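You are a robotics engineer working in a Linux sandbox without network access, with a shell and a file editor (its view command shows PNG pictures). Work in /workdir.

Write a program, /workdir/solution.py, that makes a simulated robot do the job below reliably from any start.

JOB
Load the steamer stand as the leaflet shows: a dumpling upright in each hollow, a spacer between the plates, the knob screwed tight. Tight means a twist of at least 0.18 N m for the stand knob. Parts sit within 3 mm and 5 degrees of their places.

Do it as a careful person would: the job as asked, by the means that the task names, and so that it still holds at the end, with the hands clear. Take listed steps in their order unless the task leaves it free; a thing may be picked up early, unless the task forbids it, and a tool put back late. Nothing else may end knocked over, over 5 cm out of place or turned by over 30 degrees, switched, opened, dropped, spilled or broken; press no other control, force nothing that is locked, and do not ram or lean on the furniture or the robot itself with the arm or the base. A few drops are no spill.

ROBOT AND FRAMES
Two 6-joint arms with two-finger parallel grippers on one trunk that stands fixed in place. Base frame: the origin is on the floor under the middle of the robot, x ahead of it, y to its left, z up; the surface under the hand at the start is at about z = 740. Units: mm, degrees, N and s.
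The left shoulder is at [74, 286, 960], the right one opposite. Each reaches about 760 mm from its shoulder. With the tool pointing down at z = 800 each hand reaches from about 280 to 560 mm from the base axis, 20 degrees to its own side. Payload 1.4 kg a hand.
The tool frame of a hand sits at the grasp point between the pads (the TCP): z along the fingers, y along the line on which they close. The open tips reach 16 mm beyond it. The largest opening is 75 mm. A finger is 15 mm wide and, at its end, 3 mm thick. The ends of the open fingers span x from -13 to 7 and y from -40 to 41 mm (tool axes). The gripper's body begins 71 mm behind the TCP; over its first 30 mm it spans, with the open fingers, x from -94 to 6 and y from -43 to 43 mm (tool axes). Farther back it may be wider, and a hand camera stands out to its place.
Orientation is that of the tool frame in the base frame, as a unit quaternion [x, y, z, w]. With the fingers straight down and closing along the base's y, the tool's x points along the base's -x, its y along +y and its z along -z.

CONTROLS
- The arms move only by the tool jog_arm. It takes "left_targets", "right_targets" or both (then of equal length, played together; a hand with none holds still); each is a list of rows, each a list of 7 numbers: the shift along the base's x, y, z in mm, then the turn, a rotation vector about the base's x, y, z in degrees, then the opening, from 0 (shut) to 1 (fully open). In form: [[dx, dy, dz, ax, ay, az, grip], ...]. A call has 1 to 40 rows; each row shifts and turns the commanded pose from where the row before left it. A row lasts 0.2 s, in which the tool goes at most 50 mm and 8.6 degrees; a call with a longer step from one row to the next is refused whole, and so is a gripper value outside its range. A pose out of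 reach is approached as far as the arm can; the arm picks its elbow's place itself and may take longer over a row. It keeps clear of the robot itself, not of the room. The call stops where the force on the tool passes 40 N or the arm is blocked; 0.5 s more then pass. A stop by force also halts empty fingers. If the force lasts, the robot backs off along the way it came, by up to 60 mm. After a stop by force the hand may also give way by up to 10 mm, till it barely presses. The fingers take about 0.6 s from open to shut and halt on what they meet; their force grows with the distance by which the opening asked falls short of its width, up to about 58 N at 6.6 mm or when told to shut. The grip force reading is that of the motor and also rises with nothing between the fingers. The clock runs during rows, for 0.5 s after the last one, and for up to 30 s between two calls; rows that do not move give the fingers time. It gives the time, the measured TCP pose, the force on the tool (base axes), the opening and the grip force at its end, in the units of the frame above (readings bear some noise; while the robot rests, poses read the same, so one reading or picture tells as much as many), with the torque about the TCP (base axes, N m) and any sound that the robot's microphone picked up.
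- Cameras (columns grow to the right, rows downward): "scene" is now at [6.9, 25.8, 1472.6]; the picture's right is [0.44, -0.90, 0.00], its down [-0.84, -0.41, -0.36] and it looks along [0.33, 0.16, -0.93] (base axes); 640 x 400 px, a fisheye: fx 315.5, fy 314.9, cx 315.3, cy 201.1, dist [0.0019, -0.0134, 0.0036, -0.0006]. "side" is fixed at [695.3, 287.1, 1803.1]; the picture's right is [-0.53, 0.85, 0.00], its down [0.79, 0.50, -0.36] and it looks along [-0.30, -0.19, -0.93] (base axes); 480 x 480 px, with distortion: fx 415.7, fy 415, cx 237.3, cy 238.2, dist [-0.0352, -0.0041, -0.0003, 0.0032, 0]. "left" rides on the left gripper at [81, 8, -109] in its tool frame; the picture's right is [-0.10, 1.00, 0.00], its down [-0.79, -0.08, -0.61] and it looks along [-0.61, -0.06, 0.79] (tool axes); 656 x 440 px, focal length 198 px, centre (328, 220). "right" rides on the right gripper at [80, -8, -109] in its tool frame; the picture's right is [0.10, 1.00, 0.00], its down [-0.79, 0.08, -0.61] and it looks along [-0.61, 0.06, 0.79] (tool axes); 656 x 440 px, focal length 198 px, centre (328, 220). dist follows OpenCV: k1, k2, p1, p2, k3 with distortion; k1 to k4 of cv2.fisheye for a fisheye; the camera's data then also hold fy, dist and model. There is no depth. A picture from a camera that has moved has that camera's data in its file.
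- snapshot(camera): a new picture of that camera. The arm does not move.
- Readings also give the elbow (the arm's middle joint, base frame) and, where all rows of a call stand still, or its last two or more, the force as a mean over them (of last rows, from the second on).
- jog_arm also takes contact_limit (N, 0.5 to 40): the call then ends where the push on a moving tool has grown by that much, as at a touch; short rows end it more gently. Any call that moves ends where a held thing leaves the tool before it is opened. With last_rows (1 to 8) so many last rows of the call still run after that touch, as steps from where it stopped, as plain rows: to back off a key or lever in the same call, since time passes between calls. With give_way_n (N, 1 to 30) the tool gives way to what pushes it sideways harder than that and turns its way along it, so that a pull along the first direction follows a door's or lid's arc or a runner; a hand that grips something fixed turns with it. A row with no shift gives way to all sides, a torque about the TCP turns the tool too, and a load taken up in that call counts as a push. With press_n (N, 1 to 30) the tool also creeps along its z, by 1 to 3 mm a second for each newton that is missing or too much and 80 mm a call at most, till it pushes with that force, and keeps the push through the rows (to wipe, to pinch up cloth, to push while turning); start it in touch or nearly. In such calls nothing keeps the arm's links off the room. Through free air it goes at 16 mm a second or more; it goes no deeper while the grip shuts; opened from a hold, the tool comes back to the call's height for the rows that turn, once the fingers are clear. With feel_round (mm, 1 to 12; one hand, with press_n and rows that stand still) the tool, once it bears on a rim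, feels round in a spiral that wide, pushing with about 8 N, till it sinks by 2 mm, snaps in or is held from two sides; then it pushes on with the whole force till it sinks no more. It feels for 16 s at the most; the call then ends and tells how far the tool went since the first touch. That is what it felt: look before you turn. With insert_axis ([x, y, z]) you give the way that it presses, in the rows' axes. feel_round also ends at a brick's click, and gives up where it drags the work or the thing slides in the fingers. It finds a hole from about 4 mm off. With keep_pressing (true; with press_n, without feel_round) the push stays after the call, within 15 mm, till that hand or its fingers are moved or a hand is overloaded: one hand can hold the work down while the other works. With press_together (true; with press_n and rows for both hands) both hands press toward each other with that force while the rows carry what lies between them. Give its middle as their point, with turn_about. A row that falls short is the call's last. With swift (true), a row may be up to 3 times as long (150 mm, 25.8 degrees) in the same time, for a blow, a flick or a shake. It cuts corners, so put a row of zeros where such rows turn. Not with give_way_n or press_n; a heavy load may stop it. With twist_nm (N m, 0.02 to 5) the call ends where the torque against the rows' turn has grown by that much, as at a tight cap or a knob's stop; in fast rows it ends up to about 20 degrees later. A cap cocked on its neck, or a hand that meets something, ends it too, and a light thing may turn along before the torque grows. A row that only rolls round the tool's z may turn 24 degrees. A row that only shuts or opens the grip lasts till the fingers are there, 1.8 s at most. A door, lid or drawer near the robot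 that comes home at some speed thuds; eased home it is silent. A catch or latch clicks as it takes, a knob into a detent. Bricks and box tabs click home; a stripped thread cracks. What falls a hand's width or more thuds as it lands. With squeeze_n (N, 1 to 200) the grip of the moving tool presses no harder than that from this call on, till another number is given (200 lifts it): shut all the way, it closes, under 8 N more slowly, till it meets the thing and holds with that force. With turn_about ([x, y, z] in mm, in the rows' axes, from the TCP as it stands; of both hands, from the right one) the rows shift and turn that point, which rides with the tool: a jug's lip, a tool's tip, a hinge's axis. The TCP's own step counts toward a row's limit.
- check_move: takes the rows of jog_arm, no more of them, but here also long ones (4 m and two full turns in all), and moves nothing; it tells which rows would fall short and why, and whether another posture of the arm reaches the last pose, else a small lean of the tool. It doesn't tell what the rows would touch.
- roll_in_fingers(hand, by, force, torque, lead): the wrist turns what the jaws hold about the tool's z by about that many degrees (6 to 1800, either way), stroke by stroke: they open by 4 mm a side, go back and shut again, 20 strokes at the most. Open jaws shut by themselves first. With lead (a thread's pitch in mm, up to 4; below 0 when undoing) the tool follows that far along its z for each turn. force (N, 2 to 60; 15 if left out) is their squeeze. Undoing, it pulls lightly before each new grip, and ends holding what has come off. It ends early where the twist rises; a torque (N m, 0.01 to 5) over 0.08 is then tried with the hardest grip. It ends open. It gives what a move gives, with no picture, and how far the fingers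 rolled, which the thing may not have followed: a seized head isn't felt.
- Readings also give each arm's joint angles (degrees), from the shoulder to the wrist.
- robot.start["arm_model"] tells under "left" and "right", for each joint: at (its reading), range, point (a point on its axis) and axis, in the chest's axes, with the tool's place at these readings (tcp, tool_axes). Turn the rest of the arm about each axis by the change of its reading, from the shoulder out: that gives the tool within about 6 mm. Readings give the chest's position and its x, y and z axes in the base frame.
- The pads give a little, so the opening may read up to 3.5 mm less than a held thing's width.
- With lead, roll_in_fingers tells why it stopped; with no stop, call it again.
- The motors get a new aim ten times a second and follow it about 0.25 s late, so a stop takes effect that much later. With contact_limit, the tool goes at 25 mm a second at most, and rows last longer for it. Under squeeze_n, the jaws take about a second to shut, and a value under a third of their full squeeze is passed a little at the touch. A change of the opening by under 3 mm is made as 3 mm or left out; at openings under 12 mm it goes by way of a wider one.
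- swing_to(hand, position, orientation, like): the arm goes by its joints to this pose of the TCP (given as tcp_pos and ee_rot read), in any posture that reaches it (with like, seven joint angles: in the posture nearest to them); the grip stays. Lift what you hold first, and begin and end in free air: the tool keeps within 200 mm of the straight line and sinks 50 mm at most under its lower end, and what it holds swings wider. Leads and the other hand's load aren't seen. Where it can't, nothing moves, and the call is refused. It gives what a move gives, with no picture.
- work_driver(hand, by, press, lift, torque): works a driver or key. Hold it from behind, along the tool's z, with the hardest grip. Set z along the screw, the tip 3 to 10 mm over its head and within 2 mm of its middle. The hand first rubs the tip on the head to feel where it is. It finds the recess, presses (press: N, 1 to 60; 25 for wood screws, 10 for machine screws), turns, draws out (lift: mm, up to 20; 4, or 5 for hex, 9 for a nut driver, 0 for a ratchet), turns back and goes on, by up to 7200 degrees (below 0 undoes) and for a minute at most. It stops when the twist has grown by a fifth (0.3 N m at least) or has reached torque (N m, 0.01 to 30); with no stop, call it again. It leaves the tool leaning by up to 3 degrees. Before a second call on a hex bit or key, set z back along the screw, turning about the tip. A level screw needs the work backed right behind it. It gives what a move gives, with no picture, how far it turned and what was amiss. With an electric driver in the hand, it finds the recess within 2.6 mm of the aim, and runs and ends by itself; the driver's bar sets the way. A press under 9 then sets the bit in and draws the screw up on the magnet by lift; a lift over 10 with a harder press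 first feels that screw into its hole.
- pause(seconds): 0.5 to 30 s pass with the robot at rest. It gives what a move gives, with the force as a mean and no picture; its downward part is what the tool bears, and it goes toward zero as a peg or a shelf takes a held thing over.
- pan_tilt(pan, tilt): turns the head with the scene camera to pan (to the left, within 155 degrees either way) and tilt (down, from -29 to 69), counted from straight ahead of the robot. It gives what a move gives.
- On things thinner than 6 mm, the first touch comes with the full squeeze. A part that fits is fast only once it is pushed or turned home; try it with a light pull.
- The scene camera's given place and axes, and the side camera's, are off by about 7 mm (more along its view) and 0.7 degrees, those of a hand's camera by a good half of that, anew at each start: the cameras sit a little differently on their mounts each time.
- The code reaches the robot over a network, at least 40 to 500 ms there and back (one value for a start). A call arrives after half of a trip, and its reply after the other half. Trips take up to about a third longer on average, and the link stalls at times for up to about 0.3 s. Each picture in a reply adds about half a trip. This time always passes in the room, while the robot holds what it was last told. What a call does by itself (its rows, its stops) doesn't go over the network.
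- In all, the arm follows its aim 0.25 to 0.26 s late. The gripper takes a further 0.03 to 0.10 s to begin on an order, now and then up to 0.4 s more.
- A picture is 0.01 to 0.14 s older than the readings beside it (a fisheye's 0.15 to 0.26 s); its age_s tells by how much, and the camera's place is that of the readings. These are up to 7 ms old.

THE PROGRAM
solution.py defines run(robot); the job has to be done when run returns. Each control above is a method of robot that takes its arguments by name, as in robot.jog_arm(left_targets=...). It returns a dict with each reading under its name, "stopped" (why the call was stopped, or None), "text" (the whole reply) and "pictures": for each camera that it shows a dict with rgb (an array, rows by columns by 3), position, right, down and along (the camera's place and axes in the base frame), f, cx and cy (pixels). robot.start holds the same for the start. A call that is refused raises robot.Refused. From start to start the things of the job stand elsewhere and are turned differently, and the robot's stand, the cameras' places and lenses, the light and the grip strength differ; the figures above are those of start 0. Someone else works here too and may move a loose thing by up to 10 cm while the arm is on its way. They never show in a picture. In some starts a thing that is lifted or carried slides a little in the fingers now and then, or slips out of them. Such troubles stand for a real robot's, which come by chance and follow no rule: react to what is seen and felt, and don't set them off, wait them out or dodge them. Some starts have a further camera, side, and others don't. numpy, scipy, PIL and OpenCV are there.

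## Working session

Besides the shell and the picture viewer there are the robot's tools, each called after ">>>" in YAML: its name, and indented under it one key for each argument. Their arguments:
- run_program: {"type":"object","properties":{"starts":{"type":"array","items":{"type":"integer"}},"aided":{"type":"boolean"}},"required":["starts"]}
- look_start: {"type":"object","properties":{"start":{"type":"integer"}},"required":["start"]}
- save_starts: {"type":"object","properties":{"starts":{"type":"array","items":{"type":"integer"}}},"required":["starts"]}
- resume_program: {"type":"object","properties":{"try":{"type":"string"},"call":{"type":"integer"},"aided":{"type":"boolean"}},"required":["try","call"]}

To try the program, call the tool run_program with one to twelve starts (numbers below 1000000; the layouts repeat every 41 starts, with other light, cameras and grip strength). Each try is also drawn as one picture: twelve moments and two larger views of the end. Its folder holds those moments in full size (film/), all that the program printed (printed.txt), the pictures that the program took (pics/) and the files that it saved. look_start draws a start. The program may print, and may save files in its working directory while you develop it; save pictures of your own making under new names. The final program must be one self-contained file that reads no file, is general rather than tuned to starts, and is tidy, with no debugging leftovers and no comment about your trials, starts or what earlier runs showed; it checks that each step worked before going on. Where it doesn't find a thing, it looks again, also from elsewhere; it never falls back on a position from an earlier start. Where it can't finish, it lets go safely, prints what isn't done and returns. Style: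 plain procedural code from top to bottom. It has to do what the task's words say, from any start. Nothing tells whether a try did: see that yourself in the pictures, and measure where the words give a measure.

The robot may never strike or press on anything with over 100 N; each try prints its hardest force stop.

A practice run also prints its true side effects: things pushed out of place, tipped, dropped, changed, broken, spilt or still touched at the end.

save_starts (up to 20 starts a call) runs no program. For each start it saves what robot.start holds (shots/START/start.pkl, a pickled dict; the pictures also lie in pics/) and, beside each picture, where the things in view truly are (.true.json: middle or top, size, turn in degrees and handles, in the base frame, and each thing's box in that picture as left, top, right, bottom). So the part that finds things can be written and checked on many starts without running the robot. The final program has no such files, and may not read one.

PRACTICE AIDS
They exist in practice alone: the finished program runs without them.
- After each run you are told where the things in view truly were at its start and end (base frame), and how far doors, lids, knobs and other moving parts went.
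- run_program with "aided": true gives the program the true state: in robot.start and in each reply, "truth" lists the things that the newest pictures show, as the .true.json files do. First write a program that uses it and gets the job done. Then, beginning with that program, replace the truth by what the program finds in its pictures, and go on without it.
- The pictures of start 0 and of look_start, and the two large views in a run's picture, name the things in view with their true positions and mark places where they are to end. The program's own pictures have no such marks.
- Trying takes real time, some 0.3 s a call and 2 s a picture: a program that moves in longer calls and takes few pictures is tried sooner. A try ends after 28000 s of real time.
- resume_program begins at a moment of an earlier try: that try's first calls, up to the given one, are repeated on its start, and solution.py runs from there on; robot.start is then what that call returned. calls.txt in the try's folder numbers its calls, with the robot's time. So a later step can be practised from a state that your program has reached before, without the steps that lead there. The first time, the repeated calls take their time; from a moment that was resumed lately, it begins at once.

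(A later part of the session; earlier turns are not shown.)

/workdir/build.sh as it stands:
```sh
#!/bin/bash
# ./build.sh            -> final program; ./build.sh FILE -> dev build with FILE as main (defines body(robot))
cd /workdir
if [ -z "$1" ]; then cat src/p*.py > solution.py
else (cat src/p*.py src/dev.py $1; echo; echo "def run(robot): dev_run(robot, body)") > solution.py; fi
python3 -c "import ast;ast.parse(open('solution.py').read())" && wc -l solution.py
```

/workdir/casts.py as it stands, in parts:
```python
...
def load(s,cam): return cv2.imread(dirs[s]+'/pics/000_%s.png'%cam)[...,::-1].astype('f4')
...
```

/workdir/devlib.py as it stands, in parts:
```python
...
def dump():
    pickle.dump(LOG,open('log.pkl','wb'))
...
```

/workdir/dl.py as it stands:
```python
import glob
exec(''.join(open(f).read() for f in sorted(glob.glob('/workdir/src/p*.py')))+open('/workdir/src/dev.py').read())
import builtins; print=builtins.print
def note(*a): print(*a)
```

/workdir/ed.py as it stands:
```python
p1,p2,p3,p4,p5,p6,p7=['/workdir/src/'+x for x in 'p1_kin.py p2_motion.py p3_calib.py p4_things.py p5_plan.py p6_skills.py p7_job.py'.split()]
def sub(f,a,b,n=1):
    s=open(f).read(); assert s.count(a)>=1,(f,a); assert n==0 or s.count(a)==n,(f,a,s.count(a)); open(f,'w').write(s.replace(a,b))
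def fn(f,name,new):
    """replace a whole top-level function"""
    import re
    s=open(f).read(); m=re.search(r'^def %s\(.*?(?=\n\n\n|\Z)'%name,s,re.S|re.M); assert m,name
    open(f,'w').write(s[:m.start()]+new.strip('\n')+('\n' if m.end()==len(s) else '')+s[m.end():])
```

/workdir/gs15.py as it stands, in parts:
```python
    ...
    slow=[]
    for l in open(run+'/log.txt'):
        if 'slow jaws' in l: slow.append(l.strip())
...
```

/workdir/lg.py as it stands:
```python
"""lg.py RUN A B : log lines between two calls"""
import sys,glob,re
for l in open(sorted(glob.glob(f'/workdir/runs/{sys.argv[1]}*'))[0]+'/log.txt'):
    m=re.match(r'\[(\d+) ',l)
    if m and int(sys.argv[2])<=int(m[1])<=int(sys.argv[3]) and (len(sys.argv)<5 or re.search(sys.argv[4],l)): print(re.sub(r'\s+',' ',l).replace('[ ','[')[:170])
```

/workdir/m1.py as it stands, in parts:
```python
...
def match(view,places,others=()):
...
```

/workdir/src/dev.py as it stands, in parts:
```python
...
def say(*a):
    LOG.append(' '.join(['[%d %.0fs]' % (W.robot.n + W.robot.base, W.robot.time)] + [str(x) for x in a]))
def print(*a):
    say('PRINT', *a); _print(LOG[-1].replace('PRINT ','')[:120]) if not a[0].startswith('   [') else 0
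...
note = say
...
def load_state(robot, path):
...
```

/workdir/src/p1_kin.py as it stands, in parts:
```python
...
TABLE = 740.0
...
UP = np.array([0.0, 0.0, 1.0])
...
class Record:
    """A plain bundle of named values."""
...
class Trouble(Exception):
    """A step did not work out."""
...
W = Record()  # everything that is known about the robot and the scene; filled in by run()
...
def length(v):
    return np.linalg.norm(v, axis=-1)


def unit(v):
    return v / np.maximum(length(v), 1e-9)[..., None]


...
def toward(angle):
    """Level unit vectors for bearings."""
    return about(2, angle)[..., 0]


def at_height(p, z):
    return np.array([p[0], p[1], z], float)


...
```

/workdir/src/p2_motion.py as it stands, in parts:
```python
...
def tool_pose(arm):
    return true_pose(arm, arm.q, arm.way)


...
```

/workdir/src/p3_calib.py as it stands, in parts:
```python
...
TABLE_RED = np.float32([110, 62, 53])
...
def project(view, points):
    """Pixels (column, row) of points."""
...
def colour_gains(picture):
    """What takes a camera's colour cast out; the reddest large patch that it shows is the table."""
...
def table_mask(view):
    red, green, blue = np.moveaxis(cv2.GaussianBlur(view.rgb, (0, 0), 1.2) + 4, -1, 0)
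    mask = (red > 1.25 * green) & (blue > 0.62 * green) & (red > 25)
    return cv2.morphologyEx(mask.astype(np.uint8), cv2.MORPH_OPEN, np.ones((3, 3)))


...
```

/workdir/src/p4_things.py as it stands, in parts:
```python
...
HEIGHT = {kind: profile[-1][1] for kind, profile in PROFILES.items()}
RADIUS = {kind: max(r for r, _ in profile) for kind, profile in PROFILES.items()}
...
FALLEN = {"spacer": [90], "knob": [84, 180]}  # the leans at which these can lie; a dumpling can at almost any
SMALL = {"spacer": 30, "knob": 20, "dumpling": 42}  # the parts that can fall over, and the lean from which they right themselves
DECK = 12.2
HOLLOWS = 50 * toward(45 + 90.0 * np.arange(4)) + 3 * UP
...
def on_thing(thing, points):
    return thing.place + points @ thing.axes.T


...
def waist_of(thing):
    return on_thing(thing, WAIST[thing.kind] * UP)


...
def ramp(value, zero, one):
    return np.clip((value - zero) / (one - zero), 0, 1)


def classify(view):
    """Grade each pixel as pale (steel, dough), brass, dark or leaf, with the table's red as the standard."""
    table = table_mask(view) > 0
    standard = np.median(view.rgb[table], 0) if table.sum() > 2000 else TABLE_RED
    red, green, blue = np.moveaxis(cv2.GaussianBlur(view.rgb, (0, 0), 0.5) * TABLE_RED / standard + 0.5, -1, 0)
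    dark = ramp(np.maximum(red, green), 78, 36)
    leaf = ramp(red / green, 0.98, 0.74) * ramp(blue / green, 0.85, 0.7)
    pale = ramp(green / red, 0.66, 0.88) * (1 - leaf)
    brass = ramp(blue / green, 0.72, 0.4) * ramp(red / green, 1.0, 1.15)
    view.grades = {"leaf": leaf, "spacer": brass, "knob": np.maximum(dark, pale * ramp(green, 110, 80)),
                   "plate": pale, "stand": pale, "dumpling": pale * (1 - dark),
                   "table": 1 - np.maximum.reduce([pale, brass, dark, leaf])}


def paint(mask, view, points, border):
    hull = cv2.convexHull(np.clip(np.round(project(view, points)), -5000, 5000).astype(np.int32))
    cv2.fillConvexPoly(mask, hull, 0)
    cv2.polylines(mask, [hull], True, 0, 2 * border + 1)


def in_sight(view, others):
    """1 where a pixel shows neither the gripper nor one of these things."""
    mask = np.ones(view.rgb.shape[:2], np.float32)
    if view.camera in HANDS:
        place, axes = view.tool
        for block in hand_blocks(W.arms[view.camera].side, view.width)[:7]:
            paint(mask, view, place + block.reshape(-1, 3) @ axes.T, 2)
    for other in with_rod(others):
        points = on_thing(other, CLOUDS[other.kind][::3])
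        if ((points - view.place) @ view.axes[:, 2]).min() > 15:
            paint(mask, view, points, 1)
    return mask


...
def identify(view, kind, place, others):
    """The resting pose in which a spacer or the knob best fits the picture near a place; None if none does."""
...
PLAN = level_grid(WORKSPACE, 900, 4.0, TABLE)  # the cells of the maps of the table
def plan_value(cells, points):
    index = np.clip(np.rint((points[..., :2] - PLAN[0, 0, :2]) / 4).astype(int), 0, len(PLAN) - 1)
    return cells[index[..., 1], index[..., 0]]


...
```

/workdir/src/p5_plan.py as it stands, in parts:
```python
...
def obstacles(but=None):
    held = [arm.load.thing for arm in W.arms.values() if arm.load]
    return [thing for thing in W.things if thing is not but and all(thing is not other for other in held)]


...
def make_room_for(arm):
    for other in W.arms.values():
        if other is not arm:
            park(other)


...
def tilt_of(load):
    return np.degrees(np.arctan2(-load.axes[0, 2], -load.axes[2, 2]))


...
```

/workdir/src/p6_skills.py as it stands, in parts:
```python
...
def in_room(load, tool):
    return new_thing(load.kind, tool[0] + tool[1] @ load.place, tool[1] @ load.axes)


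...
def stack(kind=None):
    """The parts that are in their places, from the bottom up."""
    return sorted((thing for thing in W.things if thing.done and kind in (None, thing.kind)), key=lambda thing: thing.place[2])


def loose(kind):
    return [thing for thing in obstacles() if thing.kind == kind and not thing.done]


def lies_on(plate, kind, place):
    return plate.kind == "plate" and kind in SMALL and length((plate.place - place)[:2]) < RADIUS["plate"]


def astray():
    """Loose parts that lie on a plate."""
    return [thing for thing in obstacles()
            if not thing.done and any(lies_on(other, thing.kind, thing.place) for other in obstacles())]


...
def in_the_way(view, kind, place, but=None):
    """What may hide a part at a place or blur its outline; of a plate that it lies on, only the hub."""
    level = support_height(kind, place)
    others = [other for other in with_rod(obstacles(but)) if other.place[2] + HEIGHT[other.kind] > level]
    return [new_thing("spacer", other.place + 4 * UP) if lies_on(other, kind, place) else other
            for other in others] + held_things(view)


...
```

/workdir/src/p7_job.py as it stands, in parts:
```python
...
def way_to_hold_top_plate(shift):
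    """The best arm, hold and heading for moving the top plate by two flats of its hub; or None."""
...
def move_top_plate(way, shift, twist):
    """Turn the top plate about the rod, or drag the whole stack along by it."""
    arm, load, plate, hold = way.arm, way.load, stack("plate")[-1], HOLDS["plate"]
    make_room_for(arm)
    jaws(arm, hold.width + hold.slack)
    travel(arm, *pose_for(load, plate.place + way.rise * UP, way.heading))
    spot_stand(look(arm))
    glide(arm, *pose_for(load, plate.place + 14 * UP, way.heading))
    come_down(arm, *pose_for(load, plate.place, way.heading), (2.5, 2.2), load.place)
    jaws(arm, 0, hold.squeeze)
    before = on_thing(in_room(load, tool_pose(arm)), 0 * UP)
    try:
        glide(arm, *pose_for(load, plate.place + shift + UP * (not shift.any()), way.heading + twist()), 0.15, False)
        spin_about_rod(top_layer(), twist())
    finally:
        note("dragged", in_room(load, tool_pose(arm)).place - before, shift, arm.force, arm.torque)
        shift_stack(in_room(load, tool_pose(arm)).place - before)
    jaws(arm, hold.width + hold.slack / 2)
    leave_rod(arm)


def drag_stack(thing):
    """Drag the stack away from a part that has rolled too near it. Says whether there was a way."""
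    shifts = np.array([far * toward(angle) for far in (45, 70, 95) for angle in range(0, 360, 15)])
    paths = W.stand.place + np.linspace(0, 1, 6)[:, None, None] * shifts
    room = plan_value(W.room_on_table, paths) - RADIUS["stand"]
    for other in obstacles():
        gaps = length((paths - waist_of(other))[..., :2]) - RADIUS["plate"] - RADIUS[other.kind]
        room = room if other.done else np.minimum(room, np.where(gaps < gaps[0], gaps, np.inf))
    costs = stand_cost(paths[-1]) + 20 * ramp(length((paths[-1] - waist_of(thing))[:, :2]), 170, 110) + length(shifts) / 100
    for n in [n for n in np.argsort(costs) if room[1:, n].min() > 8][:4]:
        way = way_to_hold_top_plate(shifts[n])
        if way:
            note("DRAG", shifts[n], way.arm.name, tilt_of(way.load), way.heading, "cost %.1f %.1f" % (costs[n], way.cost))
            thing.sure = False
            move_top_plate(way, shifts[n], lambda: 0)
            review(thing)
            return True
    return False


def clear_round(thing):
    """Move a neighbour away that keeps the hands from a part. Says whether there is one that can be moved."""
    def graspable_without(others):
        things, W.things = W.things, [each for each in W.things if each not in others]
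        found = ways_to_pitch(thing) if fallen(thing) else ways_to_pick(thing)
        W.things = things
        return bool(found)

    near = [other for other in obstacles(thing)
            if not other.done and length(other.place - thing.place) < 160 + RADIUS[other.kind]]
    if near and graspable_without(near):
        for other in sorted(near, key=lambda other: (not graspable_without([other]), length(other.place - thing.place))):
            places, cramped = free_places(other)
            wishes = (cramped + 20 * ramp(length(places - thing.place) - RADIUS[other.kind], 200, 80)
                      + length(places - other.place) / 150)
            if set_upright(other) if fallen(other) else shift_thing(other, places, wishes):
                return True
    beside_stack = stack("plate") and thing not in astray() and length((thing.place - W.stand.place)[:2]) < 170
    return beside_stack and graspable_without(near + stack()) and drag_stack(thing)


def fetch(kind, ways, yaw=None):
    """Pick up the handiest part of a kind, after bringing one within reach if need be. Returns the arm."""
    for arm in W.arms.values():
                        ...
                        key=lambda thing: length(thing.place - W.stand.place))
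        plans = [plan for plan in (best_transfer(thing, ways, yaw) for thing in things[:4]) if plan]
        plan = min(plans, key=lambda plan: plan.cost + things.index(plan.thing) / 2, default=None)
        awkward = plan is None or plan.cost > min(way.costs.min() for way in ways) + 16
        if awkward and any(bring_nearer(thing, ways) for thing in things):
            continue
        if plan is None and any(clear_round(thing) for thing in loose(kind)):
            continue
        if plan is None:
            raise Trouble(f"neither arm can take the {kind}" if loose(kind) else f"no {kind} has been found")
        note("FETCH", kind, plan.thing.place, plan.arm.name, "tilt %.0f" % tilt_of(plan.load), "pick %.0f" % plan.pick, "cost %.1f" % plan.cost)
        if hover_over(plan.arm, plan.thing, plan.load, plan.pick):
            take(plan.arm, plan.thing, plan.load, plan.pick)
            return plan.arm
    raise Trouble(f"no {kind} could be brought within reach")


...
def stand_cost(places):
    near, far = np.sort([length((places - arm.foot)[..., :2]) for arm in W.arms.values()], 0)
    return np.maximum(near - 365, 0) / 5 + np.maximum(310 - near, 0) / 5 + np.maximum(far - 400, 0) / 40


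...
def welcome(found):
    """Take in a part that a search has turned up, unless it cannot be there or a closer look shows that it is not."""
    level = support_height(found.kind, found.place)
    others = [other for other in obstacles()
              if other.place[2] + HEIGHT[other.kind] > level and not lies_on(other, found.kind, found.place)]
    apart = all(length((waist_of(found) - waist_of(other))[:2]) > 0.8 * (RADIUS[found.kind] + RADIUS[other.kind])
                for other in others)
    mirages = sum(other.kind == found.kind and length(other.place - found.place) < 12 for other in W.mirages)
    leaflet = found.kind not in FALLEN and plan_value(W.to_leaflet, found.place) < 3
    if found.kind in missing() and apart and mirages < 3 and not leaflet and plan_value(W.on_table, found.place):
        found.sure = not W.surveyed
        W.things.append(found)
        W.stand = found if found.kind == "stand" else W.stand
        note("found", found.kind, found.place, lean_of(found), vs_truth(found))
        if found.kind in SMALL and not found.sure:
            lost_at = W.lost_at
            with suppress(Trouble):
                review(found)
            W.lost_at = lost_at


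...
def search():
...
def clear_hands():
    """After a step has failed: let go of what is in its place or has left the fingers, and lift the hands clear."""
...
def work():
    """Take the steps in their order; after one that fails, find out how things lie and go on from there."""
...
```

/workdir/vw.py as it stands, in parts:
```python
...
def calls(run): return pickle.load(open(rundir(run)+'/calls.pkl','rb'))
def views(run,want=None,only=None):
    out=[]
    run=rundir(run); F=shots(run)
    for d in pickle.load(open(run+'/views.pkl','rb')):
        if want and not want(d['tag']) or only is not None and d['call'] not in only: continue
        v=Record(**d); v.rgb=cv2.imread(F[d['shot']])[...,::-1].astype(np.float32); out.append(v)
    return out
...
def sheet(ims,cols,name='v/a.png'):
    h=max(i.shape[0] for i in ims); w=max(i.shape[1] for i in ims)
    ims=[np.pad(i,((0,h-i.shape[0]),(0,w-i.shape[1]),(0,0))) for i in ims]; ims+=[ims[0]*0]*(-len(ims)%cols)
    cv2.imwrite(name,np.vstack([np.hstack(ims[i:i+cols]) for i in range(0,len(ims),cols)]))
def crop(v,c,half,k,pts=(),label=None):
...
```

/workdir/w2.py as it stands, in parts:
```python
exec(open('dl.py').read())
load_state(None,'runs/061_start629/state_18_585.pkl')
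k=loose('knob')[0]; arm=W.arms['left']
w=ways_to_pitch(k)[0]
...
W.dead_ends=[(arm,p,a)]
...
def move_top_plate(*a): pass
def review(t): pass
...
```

```bash
cd /workdir; cat > e3.py <<'EOF'
from ed import *
fn(p4, 'support_height', '''
def lies_on(plate, kind, places):
    """Whether a part at these places would lie on this thing, which is so only for a small one over a plate."""
    over = (length((places - plate.place)[..., :2]) < RADIUS["plate"]) & (places[..., 2] > plate.place[2] - 0.5)
    return over & (plate.kind == "plate" and kind in SMALL)


def support_height(kind, places):
    """The level that a part rests on at these places: the table, the tray's leaf or, if it is small, a plate."""
    level = TABLE + 4.0 * (plan_value(W.room_on_leaf, places) > 0)
    for plate in W.things:
        if plate.kind == "plate" and kind in SMALL:
            off = length((places[..., None, :] - on_thing(plate, HOLLOWS))[..., :2]).min(-1)
            deck = plate.place[2] + np.interp(off, [7, 22], [HOLLOWS[0, 2], DECK])
            level = np.maximum(level, lies_on(plate, kind, places) * deck)
    return level
''')
sub(p6, '''def lies_on(plate, kind, place):
    return plate.kind == "plate" and kind in SMALL and length((plate.place - place)[:2]) < RADIUS["plate"]


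''', '')
sub(p6, 'if not thing.done and any(lies_on(other, thing.kind, thing.place) for other', 'if not thing.done and any(lies_on(other, thing.kind, waist_of(thing)) for other')
sub(p7, '''    level = support_height(found.kind, found.place)
    others = [other for other in obstacles()
              if other.place[2] + HEIGHT[other.kind] > level and not lies_on(other, found.kind, found.place)]
''', '''    level = support_height(found.kind, waist_of(found))
    others = [other for other in obstacles()
              if level - HEIGHT[other.kind] < other.place[2] < level + 21 and not lies_on(other, found.kind, waist_of(found))]
''')
fn(p7, 'drag_stack', '''
def drag_stack(place):
    """Drag the stack away from a place where a part has rolled too near it, or under it. Says whether there was a way."""
    shifts = np.array([far * toward(angle) for far in (45, 70, 95) for angle in range(0, 360, 15)])
    paths = W.stand.place + np.linspace(0, 1, 6)[:, None, None] * shifts
    room = plan_value(W.room_on_table, paths) - RADIUS["stand"]
    for other in obstacles():
        gaps = length((paths - waist_of(other))[..., :2]) - RADIUS["plate"] - RADIUS[other.kind]
        room = room if other.done else np.minimum(room, np.where(gaps < gaps[0], gaps, np.inf))
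    costs = stand_cost(paths[-1]) + 20 * ramp(length((paths[-1] - place)[:, :2]), 170, 70) + length(shifts) / 100
    for n in [n for n in np.argsort(costs) if room[1:, n].min() > 8][:4]:
        way = way_to_hold_top_plate(shifts[n])
        if way:
            note("DRAG", shifts[n], way.arm.name, tilt_of(way.load), way.heading, "cost %.1f %.1f" % (costs[n], way.cost))
            for other in obstacles():
                other.sure = other.sure and (other.done or length((other.place - W.stand.place)[:2]) > 110)
            move_top_plate(way, shifts[n], lambda: 0)
            W.lost_at = W.stand.place + RADIUS["plate"] * unit(shifts[n])  # what is still hidden has been pushed along
            return True
    return False
''')
sub(p7, '''    beside_stack = stack("plate") and thing not in astray() and length((thing.place - W.stand.place)[:2]) < 170
    return beside_stack and graspable_without(near + stack()) and drag_stack(thing)
''', '''    beside_stack = stack("plate") and thing not in astray() and length((thing.place - W.stand.place)[:2]) < 170
    if beside_stack and graspable_without(near + stack()) and drag_stack(waist_of(thing)):
        review(thing)
        return True
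    return False
''')
sub(p7, '''        if plan is None:
            raise Trouble(f"neither''', '''        if kind in FALLEN and not loose(kind) and length((W.lost_at - W.stand.place)[:2]) < 250:
            drag_stack(W.lost_at)  # it may have rolled underneath
        if plan is None:
            raise Trouble(f"neither''')
sub(p7, "before = on_thing(in_room(load, tool_pose(arm)), 0 * UP)", "before = in_room(load, tool_pose(arm)).place")
EOF
PYTHONPATH=. python3 e3.py 2>&1 | tail -5; python3 w2.py 2>&1 | tail -4
cat > ex11.py <<'EOF'
def body(robot):
    T={633:'061_start633/state_18_539.pkl',629:'061_start629/state_18_585.pkl'}
    load_state(robot,'/workdir/runs/'+T[WHICH])
    try:
        clear_hands(); search()
    except Trouble as e: say('T',e)
    work(); print('DONE')
    for wind_down in (clear_hands, empty_hands, lambda: make_room_for(None)): wind_down()
WHICH=633
EOF
./build.sh ex11.py
```

```text
left -64.0 50 -20 14 11.0
[437.68 168.15 753.26] [448.12 186.24 755.46] [363.4  162.32 740.  ] False True
DRAG [-22.5   38.97   0.  ] left 14.999999999999998 312.97655608212506 cost 19.6 12.6
True
2749 solution.py
```

>>> resume_program:
  try: "061_start633"
  call: 539
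  aided: true

```text
start 633: the program ran to its end; ended at 2375 s after 557 calls; force stops 0; side effects: none; picture: runs/062_start633/film.png
truly, at the start (base frame, mm): steamer stand middle [497.0, 171.0, 824.0], turned 48.0 degrees; steamer plate middle [399.0, 363.0, 754.0], turned -89.0 degrees; rice dumpling middle [352.0, 11.0, 764.0], turned -90.0 degrees; rice dumpling middle [351.0, -57.0, 764.0], turned -53.0 degrees; rice dumpling middle [351.0, -125.0, 764.0], turned -16.0 degrees; rice dumpling middle [351.0, -193.0, 764.0], turned 21.0 degrees; brass spacer middle [616.0, 102.0, 752.0], turned -100.0 degrees; steamer plate middle [418.0, 591.0, 754.0], turned -83.0 degrees; rice dumpling middle [420.0, 11.0, 764.0], turned -53.0 degrees; rice dumpling middle [419.0, -57.0, 764.0], turned -16.0 degrees; rice dumpling middle [419.0, -125.0, 764.0], turned 21.0 degrees; rice dumpling middle [419.0, -193.0, 764.0], turned 58.0 degrees; brass spacer middle [646.0, 48.0, 752.0], turned -121.0 degrees; steamer plate middle [568.0, 465.0, 754.0], turned -50.0 degrees; rice dumpling middle [488.0, 11.0, 764.0], turned -16.0 degrees; rice dumpling middle [487.0, -57.0, 764.0], turned 21.0 degrees
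truly, at the end (base frame, mm): steamer stand middle [386.0, 289.0, 824.0], turned 54.0 degrees; steamer plate middle [385.0, 290.0, 776.0], turned 75.0 degrees; rice dumpling middle [360.0, 333.0, 785.0], turned 39.0 degrees; rice dumpling middle [411.0, 248.0, 785.0], turned -47.0 degrees; rice dumpling middle [431.0, 312.0, 837.0], turned 6.0 degrees; rice dumpling middle [334.0, 264.0, 889.0], turned 2.0 degrees; brass spacer middle [385.0, 289.0, 802.0], turned -79.0 degrees; steamer plate middle [386.0, 290.0, 880.0], turned -121.0 degrees; rice dumpling middle [341.0, 267.0, 785.0], turned -94.0 degrees; rice dumpling middle [428.0, 316.0, 785.0], turned -77.0 degrees; rice dumpling middle [343.0, 264.0, 837.0], turned 48.0 degrees; rice dumpling middle [370.0, 341.0, 891.0], turned 80.0 degrees; brass spacer middle [386.0, 290.0, 854.0], turned -114.0 degrees; steamer plate middle [386.0, 290.0, 828.0], turned -106.0 degrees; rice dumpling middle [410.0, 244.0, 837.0], turned 89.0 degrees; rice dumpling middle [363.0, 333.0, 837.0], turned 12.0 degrees
[584 1112s] Trying again: the knob is not where it was.
[692 1383s] Trying again: no knob has been found.
[783 1605s] Trying again: the knob is not where it was.
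[926 1972s] Trying again: no knob has been found.
[1007 2164s] Trying again: no knob has been found.
e "solution.py", line 2262, in drag_stack
    move_top_plate(way, shifts[n], lambda: 0)
    ~~~~~~~~~~~~~~^^^^^^^^^^^^^^^^^^^^^^^^^^^
  File "solution.py", line 2244, in move_top_plate
    leave_rod(arm)
    ~~~~~~~~~^^^^^
  File "solution.py", line 1907, in leave_rod
    look_at_stand(arm, *tool_pose(arm))
    ~~~~~~~~~~~~~^^^^^^^^^^^^^^^^^^^^^^
  File "solution.py", line 1861, in look_at_stand
    raise Trouble("the stand is not where it was")
<run_path>.Trouble: the stand is not where it was

real 863 cpu 188
```

```bash
cd /workdir; python3 lg.py 062_start633 0 1200 'found|spot knob|DRAG|dragged|PRINT|stack \[|identify|TURN' | cut -c1-150 | awk 'NR<=46 || /DRAG|dragged|PRINT/' | head -75
```

```text
[543 1027s] found knob [447.28 183.55 740. ] 0.0 T none 
[549 1048s] identify knob [] [] 
[549 1048s] spot knob False False 0.57 0.00 0.00 doubt 0.17 T none 
[553 1053s] identify knob [] [] 
[553 1053s] spot knob False False 0.56 0.00 0.00 doubt 0.17 T none 
[557 1062s] identify knob ['0.01 84 59', '-0.00 84 36', '-0.04 84 48', '-0.11 84 144'] -0.00 
[557 1062s] spot knob True (array([433.65, 173.06, 753.26]), array([-13.63, -10.48, 13.26]), 84) 0.38 0.53 0.00 doubt 0.15 T none 
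[557 1062s] DRAG [-22.5 38.97 0. ] left 14.999999999999998 312.97655608212506 cost 20.5 12.6 
[561 1073s] stack [0.04 -0.54 -0.45] 0.0 23 doubt 0.34 T [2.6 -2.8 0.4] tilt 0 
[568 1087s] dragged [-9.13 23.05 2.28] [-22.5 38.97 0. ] [2.9 -4. -1. ] [-0.02 0.03 0.02] 
[572 1091s] stack [1.52 -3.32 -0.83] -1.4 20 doubt 0.31 T [2.2 -2.5 0.8] tilt 0 
[576 1099s] identify knob [] [] 
[576 1099s] spot knob False False 0.62 0.00 0.00 doubt 0.16 T none 
[580 1104s] identify knob [] [] 
[580 1104s] spot knob False False 0.66 0.00 0.00 doubt 0.15 T none 
[584 1112s] identify knob [] [] 
[584 1112s] spot knob False False 0.18 0.00 0.00 doubt 0.14 T none 
[584 1112s] PRINT Trying again: the knob is not where it was. 
[590 1123s] stack [0.02 0.12 -0.77] 0.0 24 doubt 0.20 T [2.2 -2.6 0.8] tilt 0 
[590 1123s] identify knob ['0.11 84 132', '0.02 84 -120', '-0.01 84 59', '-0.02 0 0'] -0.02 
[594 1132s] stack [-0.12 0.29 -0.68] -0.0 24 doubt 0.25 T [2.3 -2.9 0.7] tilt 0 
[594 1132s] identify knob ['0.23 84 -144', '0.19 84 -131', '0.01 0 0', '-0.08 84 132'] 0.01 
[602 1148s] stack [0.1 -0.25 -0.78] 0.0 24 doubt 0.23 T [2.2 -2.7 0.8] tilt 0 
[606 1156s] stack [-0.05 0.31 -0.77] -0.0 24 doubt 0.25 T [2.2 -3. 0.8] tilt 0 
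[606 1156s] identify knob ['0.06 0 0', '0.02 84 -23', '0.01 84 -131', '-0.00 84 -144'] 0.06 
[610 1167s] stack [-0.23 -0.35 -0.84] -0.0 24 doubt 0.32 T [2.5 -2.6 0.8] tilt 0 
[619 1195s] stack [0.04 0.28 -0.54] -0.1 12 doubt 0.23 T [2.4 -2.9 0.5] tilt 0 
[619 1195s] identify knob ['0.15 84 180', '0.15 84 -168', '0.04 84 -59', '0.01 84 -36'] -0.20 
[621 1201s] stack [0.02 -0.39 -0.82] 0.1 24 doubt 0.40 T [2.4 -2.5 0.8] tilt 0 
[621 1201s] identify knob ['0.21 84 132', '0.02 84 12', '0.01 0 0', '-0.01 84 0'] 0.01 
[623 1206s] stack [0.17 0.11 -0.77] -0.0 22 doubt 0.24 T [2.2 -2.6 0.8] tilt 0 
[623 1206s] identify knob ['0.09 84 132', '0.07 0 0', '0.06 84 119', '0.05 84 108'] 0.07 
[623 1206s] identify knob ['0.09 84 180', '0.06 84 144', '0.03 84 168', '0.02 0 0'] 0.02 
[625 1211s] stack [0.08 0.23 -0.75] -0.0 24 doubt 0.34 T [2.1 -2.9 0.7] tilt 0 
[625 1211s] identify knob ['0.27 84 132', '0.22 84 156', '0.21 84 144', '0.06 0 0'] 0.06 
[629 1222s] found knob [441.19 220.7 740. ] 0.0 T none 
[633 1231s] identify knob [] [] 
[633 1231s] spot knob False False 0.79 0.20 0.00 doubt 0.18 T none 
[637 1235s] identify knob [] [] 
[637 1235s] spot knob False False 0.82 0.14 0.00 doubt 0.17 T none 
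[641 1246s] identify knob [] [] 
[641 1246s] spot knob False False 0.74 0.20 0.00 doubt 0.13 T none 
[645 1257s] identify knob ['-0.14 84 -12'] -0.14 
[645 1257s] spot knob False False 0.65 0.00 0.00 doubt 0.16 T none 
[662 1314s] found knob [791.46 295.32 740. ] 0.0 T none 
[667 1329s] identify knob [] [] 
[676 1348s] DRAG [0. 95. 0.] left 14.999999999999998 311.52837549444683 cost 17.9 12.8 
[688 1378s] dragged [-0.32 75.19 3.95] [0. 95. 0.] [0.8 -4.5 1. ] [0.02 -0.01 0.04] 
[692 1383s] PRINT Trying again: no knob has been found. 
[747 1523s] DRAG [0. 95. 0.] left 14.999999999999998 40.062866576526154 cost 13.9 13.0 
[758 1548s] dragged [1.28 61.42 6.11] [0. 95. 0.] [-3. -6.8 6.2] [-0.26 0.1 0.02] 
[783 1605s] PRINT Trying again: the knob is not where it was. 
[907 1937s] dragged [-0.15 -0.84 0.16] [0. 0. 0.] [-0.3 0. 0. ] [0.03 0. 0.02] 
[911 1942s] DRAG [24.59 91.76 0. ] left 14.999999999999998 42.948425045393776 cost 9.9 12.8 
[922 1968s] dragged [19.23 69.02 2.57] [24.59 91.76 0. ] [-2.6 -5. 3.9] [0. 0.01 0.02] 
[926 1972s] PRINT Trying again: no knob has been found. 
[991 2132s] DRAG [-0. -95. 0.] left 14.999999999999998 41.370106691581825 cost 7.1 13.0 
[1003 2159s] dragged [-0.46 -76. 2.84] [-0. -95. 0.] [-1.6 4. 0.8] [-0.01 -0.03 0.01] 
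[1007 2164s] PRINT Trying again: no knob has been found. 
[1072 2326s] DRAG [0. 95. 0.] left 14.999999999999998 312.18197287224183 cost 9.7 13.5 
[1084 2357s] dragged [0.77 60.31 12.28] [0. 95. 0.] [-2.3 -5.2 7. ] [-0.42 0.18 0. ] 
```

View /workdir/runs/062_start633/film.png

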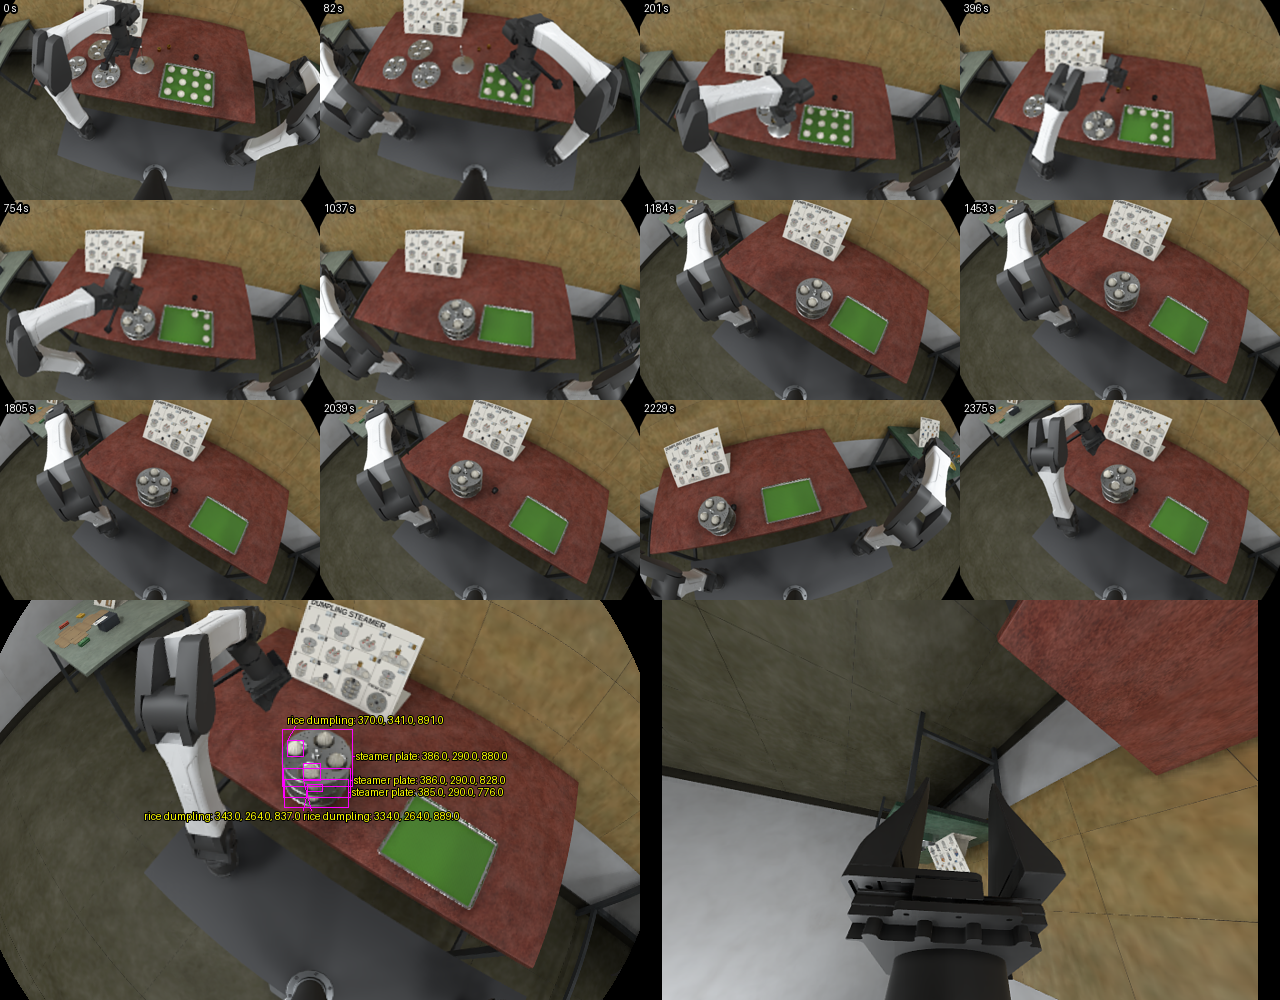

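```bash
cd /workdir; python3 lg.py 062_start633 760 1000 'found|spot knob|DRAG|PRINT|TURN' | cut -c1-130 | head -32; cat > w3.py <<'EOF'
exec(open('vw.py').read())
V=views('062_start633')
ims=[]
for v in V:
    c=v.call+539
    if c in (543,549,553,557,576,580,584,633,637,641): ims.append(crop(v,project(v,np.array([445,190,755.])),60,2,label=f'{c} {v.camera}'))
sheet(ims,5)
EOF
python3 w3.py 2>&1 | tail -3
```

```text
[766 1565s] spot knob False False 1.00 0.39 0.00 doubt 0.15 T none 
[770 1570s] spot knob False False 1.00 0.45 0.00 doubt 0.15 T none 
[774 1578s] spot knob False False 1.00 0.61 0.00 doubt 0.13 T none 
[778 1587s] spot knob False False 1.00 0.39 0.00 doubt 0.15 T none 
[783 1605s] spot knob False False 1.00 0.46 0.00 doubt 0.18 T none 
[783 1605s] PRINT Trying again: the knob is not where it was. 
[794 1632s] found knob [439.19 218.21 740. ] 0.0 T none 
[799 1647s] spot knob False False 1.00 0.29 0.00 doubt 0.16 T none 
[803 1652s] spot knob False False 1.00 0.34 0.00 doubt 0.16 T none 
[808 1666s] spot knob False False 1.00 0.33 0.00 doubt 0.16 T none 
[812 1674s] spot knob False False 1.00 0.39 0.00 doubt 0.14 T none 
[817 1690s] spot knob False False 1.00 0.52 0.00 doubt 0.19 T none 
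[821 1702s] found knob [439.05 215.99 740. ] 0.0 T none 
[825 1716s] spot knob False False 1.00 0.31 0.00 doubt 0.15 T none 
[829 1720s] spot knob False False 1.00 0.36 0.00 doubt 0.16 T none 
[833 1728s] spot knob False False 1.00 0.39 0.00 doubt 0.14 T none 
[837 1737s] spot knob False False 1.00 0.34 0.00 doubt 0.16 T none 
[842 1755s] spot knob False False 1.00 0.49 0.00 doubt 0.20 T none 
[895 1909s] TURN -11.504784133914995 
[911 1942s] DRAG [24.59 91.76 0. ] left 14.999999999999998 42.948425045393776 cost 9.9 12.8 
[926 1972s] PRINT Trying again: no knob has been found. 
[991 2132s] DRAG [-0. -95. 0.] left 14.999999999999998 41.370106691581825 cost 7.1 13.0 
```

View /workdir/v/a.png

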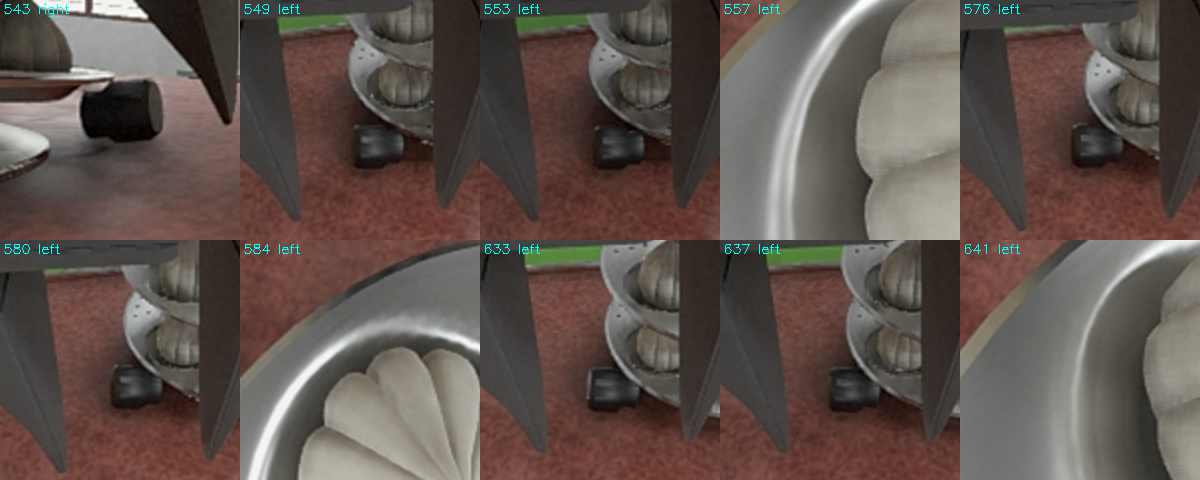

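```bash
cd /workdir; cat > w3.py <<'EOF'
exec(open('vw.py').read())
V=views('062_start633'); C=calls('062_start633')
import pickle
g={c:colour_gains(p) for c,p in C[0][2]['pictures'].items()} if C[0][2].get('pictures') else None
G=pickle.load(open('runs/061_start633/calls.pkl','rb'))[0][2]['pictures']; g={c:colour_gains(p) for c,p in G.items()}; print(g)
ims=[];gs=[]
for v in V:
    c=v.call+539
    if c in (549,766,774,799,808,817):
        v.rgb=v.rgb*g[v.camera]; classify(v); P=project(v,np.array([440,212 if c>600 else 190,755.]))
        ims.append(crop(v,P,40,2,label=f'{c} {v.camera}'))
        w=Record(**vars(v)); w.rgb=np.dstack([v.grades['knob']*255]*3).astype('f4'); gs.append(crop(w,P,40,2,label=''))
sheet(ims+gs,6)
EOF
python3 w3.py 2>&1 | tail -3; python3 lg.py 062_start633 760 845 'identify' | cut -c1-130 | head -8
```

```text
{'scene': array([0.99, 1.  , 1.  ], dtype=float32), 'right': array([1.  , 1.  , 1.01], dtype=float32), 'left': array([1.04, 1.  , 0.99], dtype=float32), 'side': array([0.97, 1.  , 1.01], dtype=float32)}
[766 1565s] identify knob [] [] 
[770 1570s] identify knob [] [] 
[774 1578s] identify knob ['-0.05 84 0'] -0.05 
[778 1587s] identify knob [] [] 
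[783 1605s] identify knob [] [] 
[790 1623s] identify knob ['0.16 84 168', '0.05 84 84', '-0.00 84 144', '-0.01 84 156'] -0.03 
[790 1623s] identify knob ['0.17 84 -144', '0.16 84 -131', '0.15 84 -108', '0.11 84 -156'] 0.04 
[794 1632s] identify knob ['0.25 84 -120', '0.04 84 12', '0.02 84 24', '0.01 0 0'] 0.01 
```

View /workdir/v/a.png

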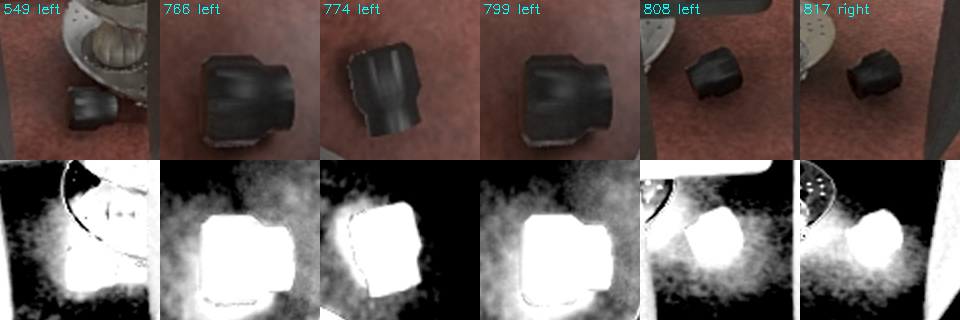

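```bash
cd /workdir; cp src/p4_things.py /tmp/p4_old.py; cat > e4.py <<'EOF'
from ed import *
sub(p4, '''    dark = ramp(np.maximum(red, green), 78, 36)
''', '''    bare = cv2.erode(np.float32(table), np.ones((3, 3)))
    shade = np.minimum((cv2.GaussianBlur(bare * red / TABLE_RED[0], (0, 0), 4) + 0.03) / (cv2.GaussianBlur(bare, (0, 0), 4) + 0.03), 1)
    dark, black = (ramp(np.maximum(red, green) / light, 78, 36) for light in (1, shade))
'''.replace("np.minimum((cv2.GaussianBlur(bare * red / TABLE_RED[0], (0, 0), 4) + 0.03) / (cv2.GaussianBlur(bare, (0, 0), 4) + 0.03), 1)",
 "np.minimum(np.divide(*(cv2.GaussianBlur(bare * light, (0, 0), 4) + 0.03 for light in (red / TABLE_RED[0], 1))), 1)"))
sub(p4, '"knob": np.maximum(dark, pale', '"knob": np.maximum(black, pale')
sub(p4, 'np.maximum.reduce([pale, brass, dark, leaf])', 'np.maximum.reduce([pale, brass, black, leaf])')
sub(p4, '''        if ((points - view.place) @ view.axes[:, 2]).min() > 15:
            paint(mask, view, points, 1)
''', '''        ahead = points[(points - view.place) @ view.axes[:, 2] > 15]
        if len(ahead):
            paint(mask, view, ahead, 1)
''')
sub(p7, "plate.place + shift + UP * (not shift.any()), way.heading + twist()), 0.15, False)", "plate.place + shift + 20 * unit(shift) + UP, way.heading + twist()), 0.15, False)")
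EOF
PYTHONPATH=. python3 e4.py 2>&1 | tail -5
cat > w4.py <<'EOF'
exec(open('vw.py').read())
import re,ast
def note(*a):
    global LAST; LAST=a
new=classify
old_src=open('/tmp/p4_old.py').read(); m=re.search(r'^def classify\(.*?(?=\n\n\n)',old_src,re.S|re.M); exec(m.group(0).replace('def classify','def old'))
W.things=[]; W.room_on_leaf=np.zeros(PLAN.shape[:2])-1
R=[]
for run in sorted(glob.glob('runs/06[12]*')+glob.glob('runs/058*')):
    name=run.split('/')[1]; base=539 if name.startswith('062') else 0
    G=pickle.load(open(run.replace('062','061')+'/calls.pkl','rb'))[0][2]['pictures']; g={c:colour_gains(p) for c,p in G.items()}
    want={}; pos=None
    for l in open(run+'/log.txt'):
        m=re.match(r'\[(\d+) \S+ (found|spot) knob (True \(array\(|False|)',l)
        if not m: continue
        if m[3]!='False': pos=np.array([float(x) for x in re.findall(r'-?\d+\.\d*',l[m.end():])[:3]])
        if m[2]=='spot' and int(m[1])<850: want[int(m[1])-base]=pos
    for v in views(name,only=set(want)):
        if v.camera=='scene': continue
        v.rgb=v.rgb*g[v.camera]; out=[]
        for f in (old,new):
            f(v); t=identify(v,'knob',at_height(want[v.call],755),[])
            out.append((LAST[2][0] if LAST[2] else '-', None if t is None else waist_of(t)))
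        d=length(out[0][1]-out[1][1]) if out[0][1] is not None and out[1][1] is not None else -1
        print(name[:3]+name[9:],v.call+base,out[0][0],'|',out[1][0],'%.1f'%d,end=' ;; ')
EOF
time python3 w4.py 2>&1 | tail -5
```

```text
058411 554 0.21 0 0 | -0.00 84 36 -1.0 ;; 058414 483 0.13 0 0 | -0.00 84 -72 -1.0 ;; 058415 496 0.32 0 0 | 0.01 84 -36 9.0 ;; 058415 512 0.29 0 0 | 0.22 0 0 0.8 ;; 058415 516 0.20 0 0 | -0.02 84 24 -1.0 ;; 058420 523 0.25 0 0 | 0.00 84 36 9.5 ;; 058420 539 0.28 0 0 | -0.01 84 48 -1.0 ;; 058420 544 0.12 0 0 | 0.11 0 0 0.7 ;; 058422 506 0.09 0 0 | 0.13 0 0 0.8 ;; 058422 522 0.23 0 0 | 0.17 0 0 0.4 ;; 058422 527 0.24 0 0 | -0.02 84 -144 -1.0 ;; 058423 68 0.29 0 0 | -0.01 0 0 -1.0 ;; 058423 84 0.32 0 0 | 0.23 0 0 0.8 ;; 058423 533 0.01 0 0 | -0.04 0 0 -1.0 ;; 058426 576 0.25 0 0 | 0.30 0 0 0.6 ;; 058426 592 0.31 0 0 | 0.27 0 0 0.7 ;; 058426 597 0.22 0 0 | -0.00 84 59 -1.0 ;; 058469 517 0.27 0 0 | 0.34 0 0 0.6 ;; 058469 533 0.28 0 0 | 0.34 0 0 0.3 ;; 058469 538 0.18 0 0 | -0.00 84 -144 -1.0 ;; 058472 542 0.29 0 0 | 0.32 0 0 1.1 ;; 058472 559 0.32 0 0 | 0.38 0 0 0.5 ;; 058472 564 0.24 0 0 | -0.00 84 -48 -1.0 ;; 058547 67 0.27 0 0 | 0.09 0 0 1.1 ;; 058547 83 0.26 0 0 | 0.18 0 0 1.2 ;; 058547 599 - | -0.08 0 0 -1.0 ;; 058547 603 - | 0.01 0 0 -1.0 ;; 058547 608 0.07 84 48 | -0.03 84 48 -1.0 ;; 058555 525 0.21 0 0 | 0.33 0 0 0.2 ;; 058555 541 0.36 0 0 | 0.39 0 0 0.3 ;; 058555 546 0.18 0 0 | 0.02 0 0 0.2 ;; 05888 530 0.33 0 0 | 0.22 0 0 0.3 ;; 05888 546 0.33 0 0 | 0.40 0 0 0.7 ;; 05888 551 0.23 0 0 | -0.01 0 0 -1.0 ;; 061627 507 0.10 0 0 | 0.12 84 24 9.7 ;; 061627 523 0.27 0 0 | 0.21 0 0 0.5 ;; 061627 528 0.22 0 0 | -0.02 0 0 -1.0 ;; 061628 89 0.26 0 0 | 0.06 0 0 1.3 ;; 061628 105 0.27 0 0 | 0.26 0 0 0.8 ;; 061628 578 0.02 0 0 | -0.01 0 0 -1.0 ;; 061629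 67 0.29 0 0 | 0.11 0 0 1.0 ;; 061629 88 0.00 84 84 | -0.10 84 72 -1.0 ;; 061629 564 - | -0.10 84 12 -1.0 ;; 061629 583 -0.04 84 -84 | -0.09 84 -59 -1.0 ;; 061630 529 0.31 0 0 | 0.02 84 24 9.1 ;; 061630 548 0.26 0 0 | 0.08 84 72 9.4 ;; 061630 553 0.20 0 0 | -0.01 0 0 -1.0 ;; 061631 545 - | - -1.0 ;; 061631 551 0.15 0 0 | 0.03 84 0 8.2 ;; 061631 555 0.27 0 0 | 0.09 84 12 8.9 ;; 061631 571 0.30 0 0 | 0.20 0 0 1.0 ;; 061631 576 0.26 0 0 | 0.01 84 59 7.2 ;; 061632 621 0.01 0 0 | 0.15 84 24 9.6 ;; 061632 637 0.31 0 0 | 0.26 0 0 0.4 ;; 061632 642 0.18 0 0 | 0.01 84 -144 8.2 ;; 061633 528 0.31 0 0 | 0.26 0 0 1.5 ;; 061633 549 - | - -1.0 ;; 061633 553 - | - -1.0 ;; 061633 557 - | - -1.0 ;; 061634 492 0.19 0 0 | 0.01 0 0 1.4 ;; 061634 508 0.35 0 0 | 0.19 0 0 1.3 ;; 061634 513 0.15 0 0 | 0.02 0 0 0.2 ;; 061635 513 0.15 0 0 | 0.13 84 12 9.2 ;; 061635 529 0.23 0 0 | 0.13 0 0 0.4 ;; 061635 533 0.20 0 0 | 0.03 84 180 10.4 ;; 061636 521 0.27 0 0 | 0.10 0 0 2.0 ;; 061636 537 0.34 0 0 | 0.35 0 0 0.8 ;; 061636 542 0.20 0 0 | 0.04 0 0 0.3 ;; 062633 549 - | - -1.0 ;; 062633 553 - | - -1.0 ;; 062633 557 - | - -1.0 ;; 062633 576 - | - -1.0 ;; 062633 580 - | - -1.0 ;; 062633 584 - | - -1.0 ;; 062633 633 - | 0.11 84 0 -1.0 ;; 062633 637 - | -0.03 84 0 -1.0 ;; 062633 641 - | - -1.0 ;; 062633 645 - | - -1.0 ;; 062633 667 - | - -1.0 ;; 062633 671 - | - -1.0 ;; 062633 747 - | - -1.0 ;; 062633 766 - | - -1.0 ;; 062633 770 - | - -1.0 ;; 062633 774 - | - -1.0 ;; 062633 778 - | -0.10 84 -156 -1.0 ;; 062633 783 - | 0.09 84 -156 -1.0 ;; 062633 799 - | -0.09 84 0 -1.0 ;; 062633 803 - | -0.07 84 -12 -1.0 ;; 062633 808 - | 0.07 84 0 -1.0 ;; 062633 812 -0.03 84 0 | 0.11 84 0 -1.0 ;; 062633 817 - | 0.23 84 0 -1.0 ;; 062633 825 - | -0.07 84 0 -1.0 ;; 062633 829 - | -0.00 84 0 -1.0 ;; 062633 833 -0.02 84 0 | 0.10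 84 0 -1.0 ;; 062633 837 - | 0.06 84 0 -1.0 ;; 062633 842 - | 0.22 84 -12 -1.0 ;; 
real	0m37.161s
user	0m36.635s
sys	0m0.478s
```

```bash
cd /workdir; cat > w5.py <<'EOF'
exec(open('vw.py').read())
import re
K=[]
for run in sorted(glob.glob('runs/06[12]*')+glob.glob('runs/058*')+glob.glob('runs/04[78]*')):
    name=run.split('/')[1]; base=539 if name.startswith('062') else 0
    G=pickle.load(open(run.replace('062','061')+'/calls.pkl','rb'))[0][2]['pictures']; g={c:colour_gains(p) for c,p in G.items()}
    want={}; pos=None
    for l in open(run+'/log.txt'):
        m=re.match(r'\[(\d+) \S+ (found|spot) knob (True \(array\(|False|)',l)
        if not m: continue
        lean=None
        if m[3]!='False': pos=np.array([float(x) for x in re.findall(r'-?\d+\.\d*',l[m.end():])[:3]])
        if m[3].startswith('True'): lean=int(re.search(r'\), (\d+)\)',l)[1])
        if m[2]=='spot' and int(m[1])<850: want[int(m[1])-base]=pos,lean
    for v in views(name,only=set(want)):
        if v.camera=='scene': continue
        v.rgb=(v.rgb*g[v.camera]).astype('f2'); v.pos,v.lean=want[v.call]; v.name=name[:3]+name[9:]+'_%d'%(v.call+base)
        if base: v.pos=np.array([440,212,753.]) if v.call+base>600 else np.array([445,190,753.]); v.lean=84
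        if base and v.call+base in (557,584,641,645,667,671,747): continue
        K.append(vars(v))
pickle.dump(K,open('knobs.pkl','wb')); print(len(K))
ims=[];rs=[];es=[]
for d in K:
    if d['name'] in ('058411_554','061627_528','061629_564','061630_529','062633_549','062633_766','062633_808','058547_599'):
        v=Record(**d); v.rgb=v.rgb.astype('f4'); P=project(v,at_height(v.pos,756)); ims.append(crop(v,P,38,2,label=v.name))
        t=table_mask(v)>0; r,g_,b=np.moveaxis(cv2.GaussianBlur(v.rgb,(0,0),.5)*TABLE_RED/np.median(v.rgb[t],0),-1,0)
        w=Record(**vars(v)); w.rgb=np.dstack([ramp((g_+3)/(r+3),.5,1)**1.25*255]*3).astype('f4'); rs.append(crop(w,P,38,2,label='g/r .5..1'))
        w.rgb=np.dstack([ramp(r-g_,40,0)**1.25*255]*3).astype('f4'); es.append(crop(w,P,38,2,label='r-g 40..0'))
sheet(ims+rs+es,len(ims))
EOF
python3 w5.py 2>&1 | tail -3
```

```text
153
```

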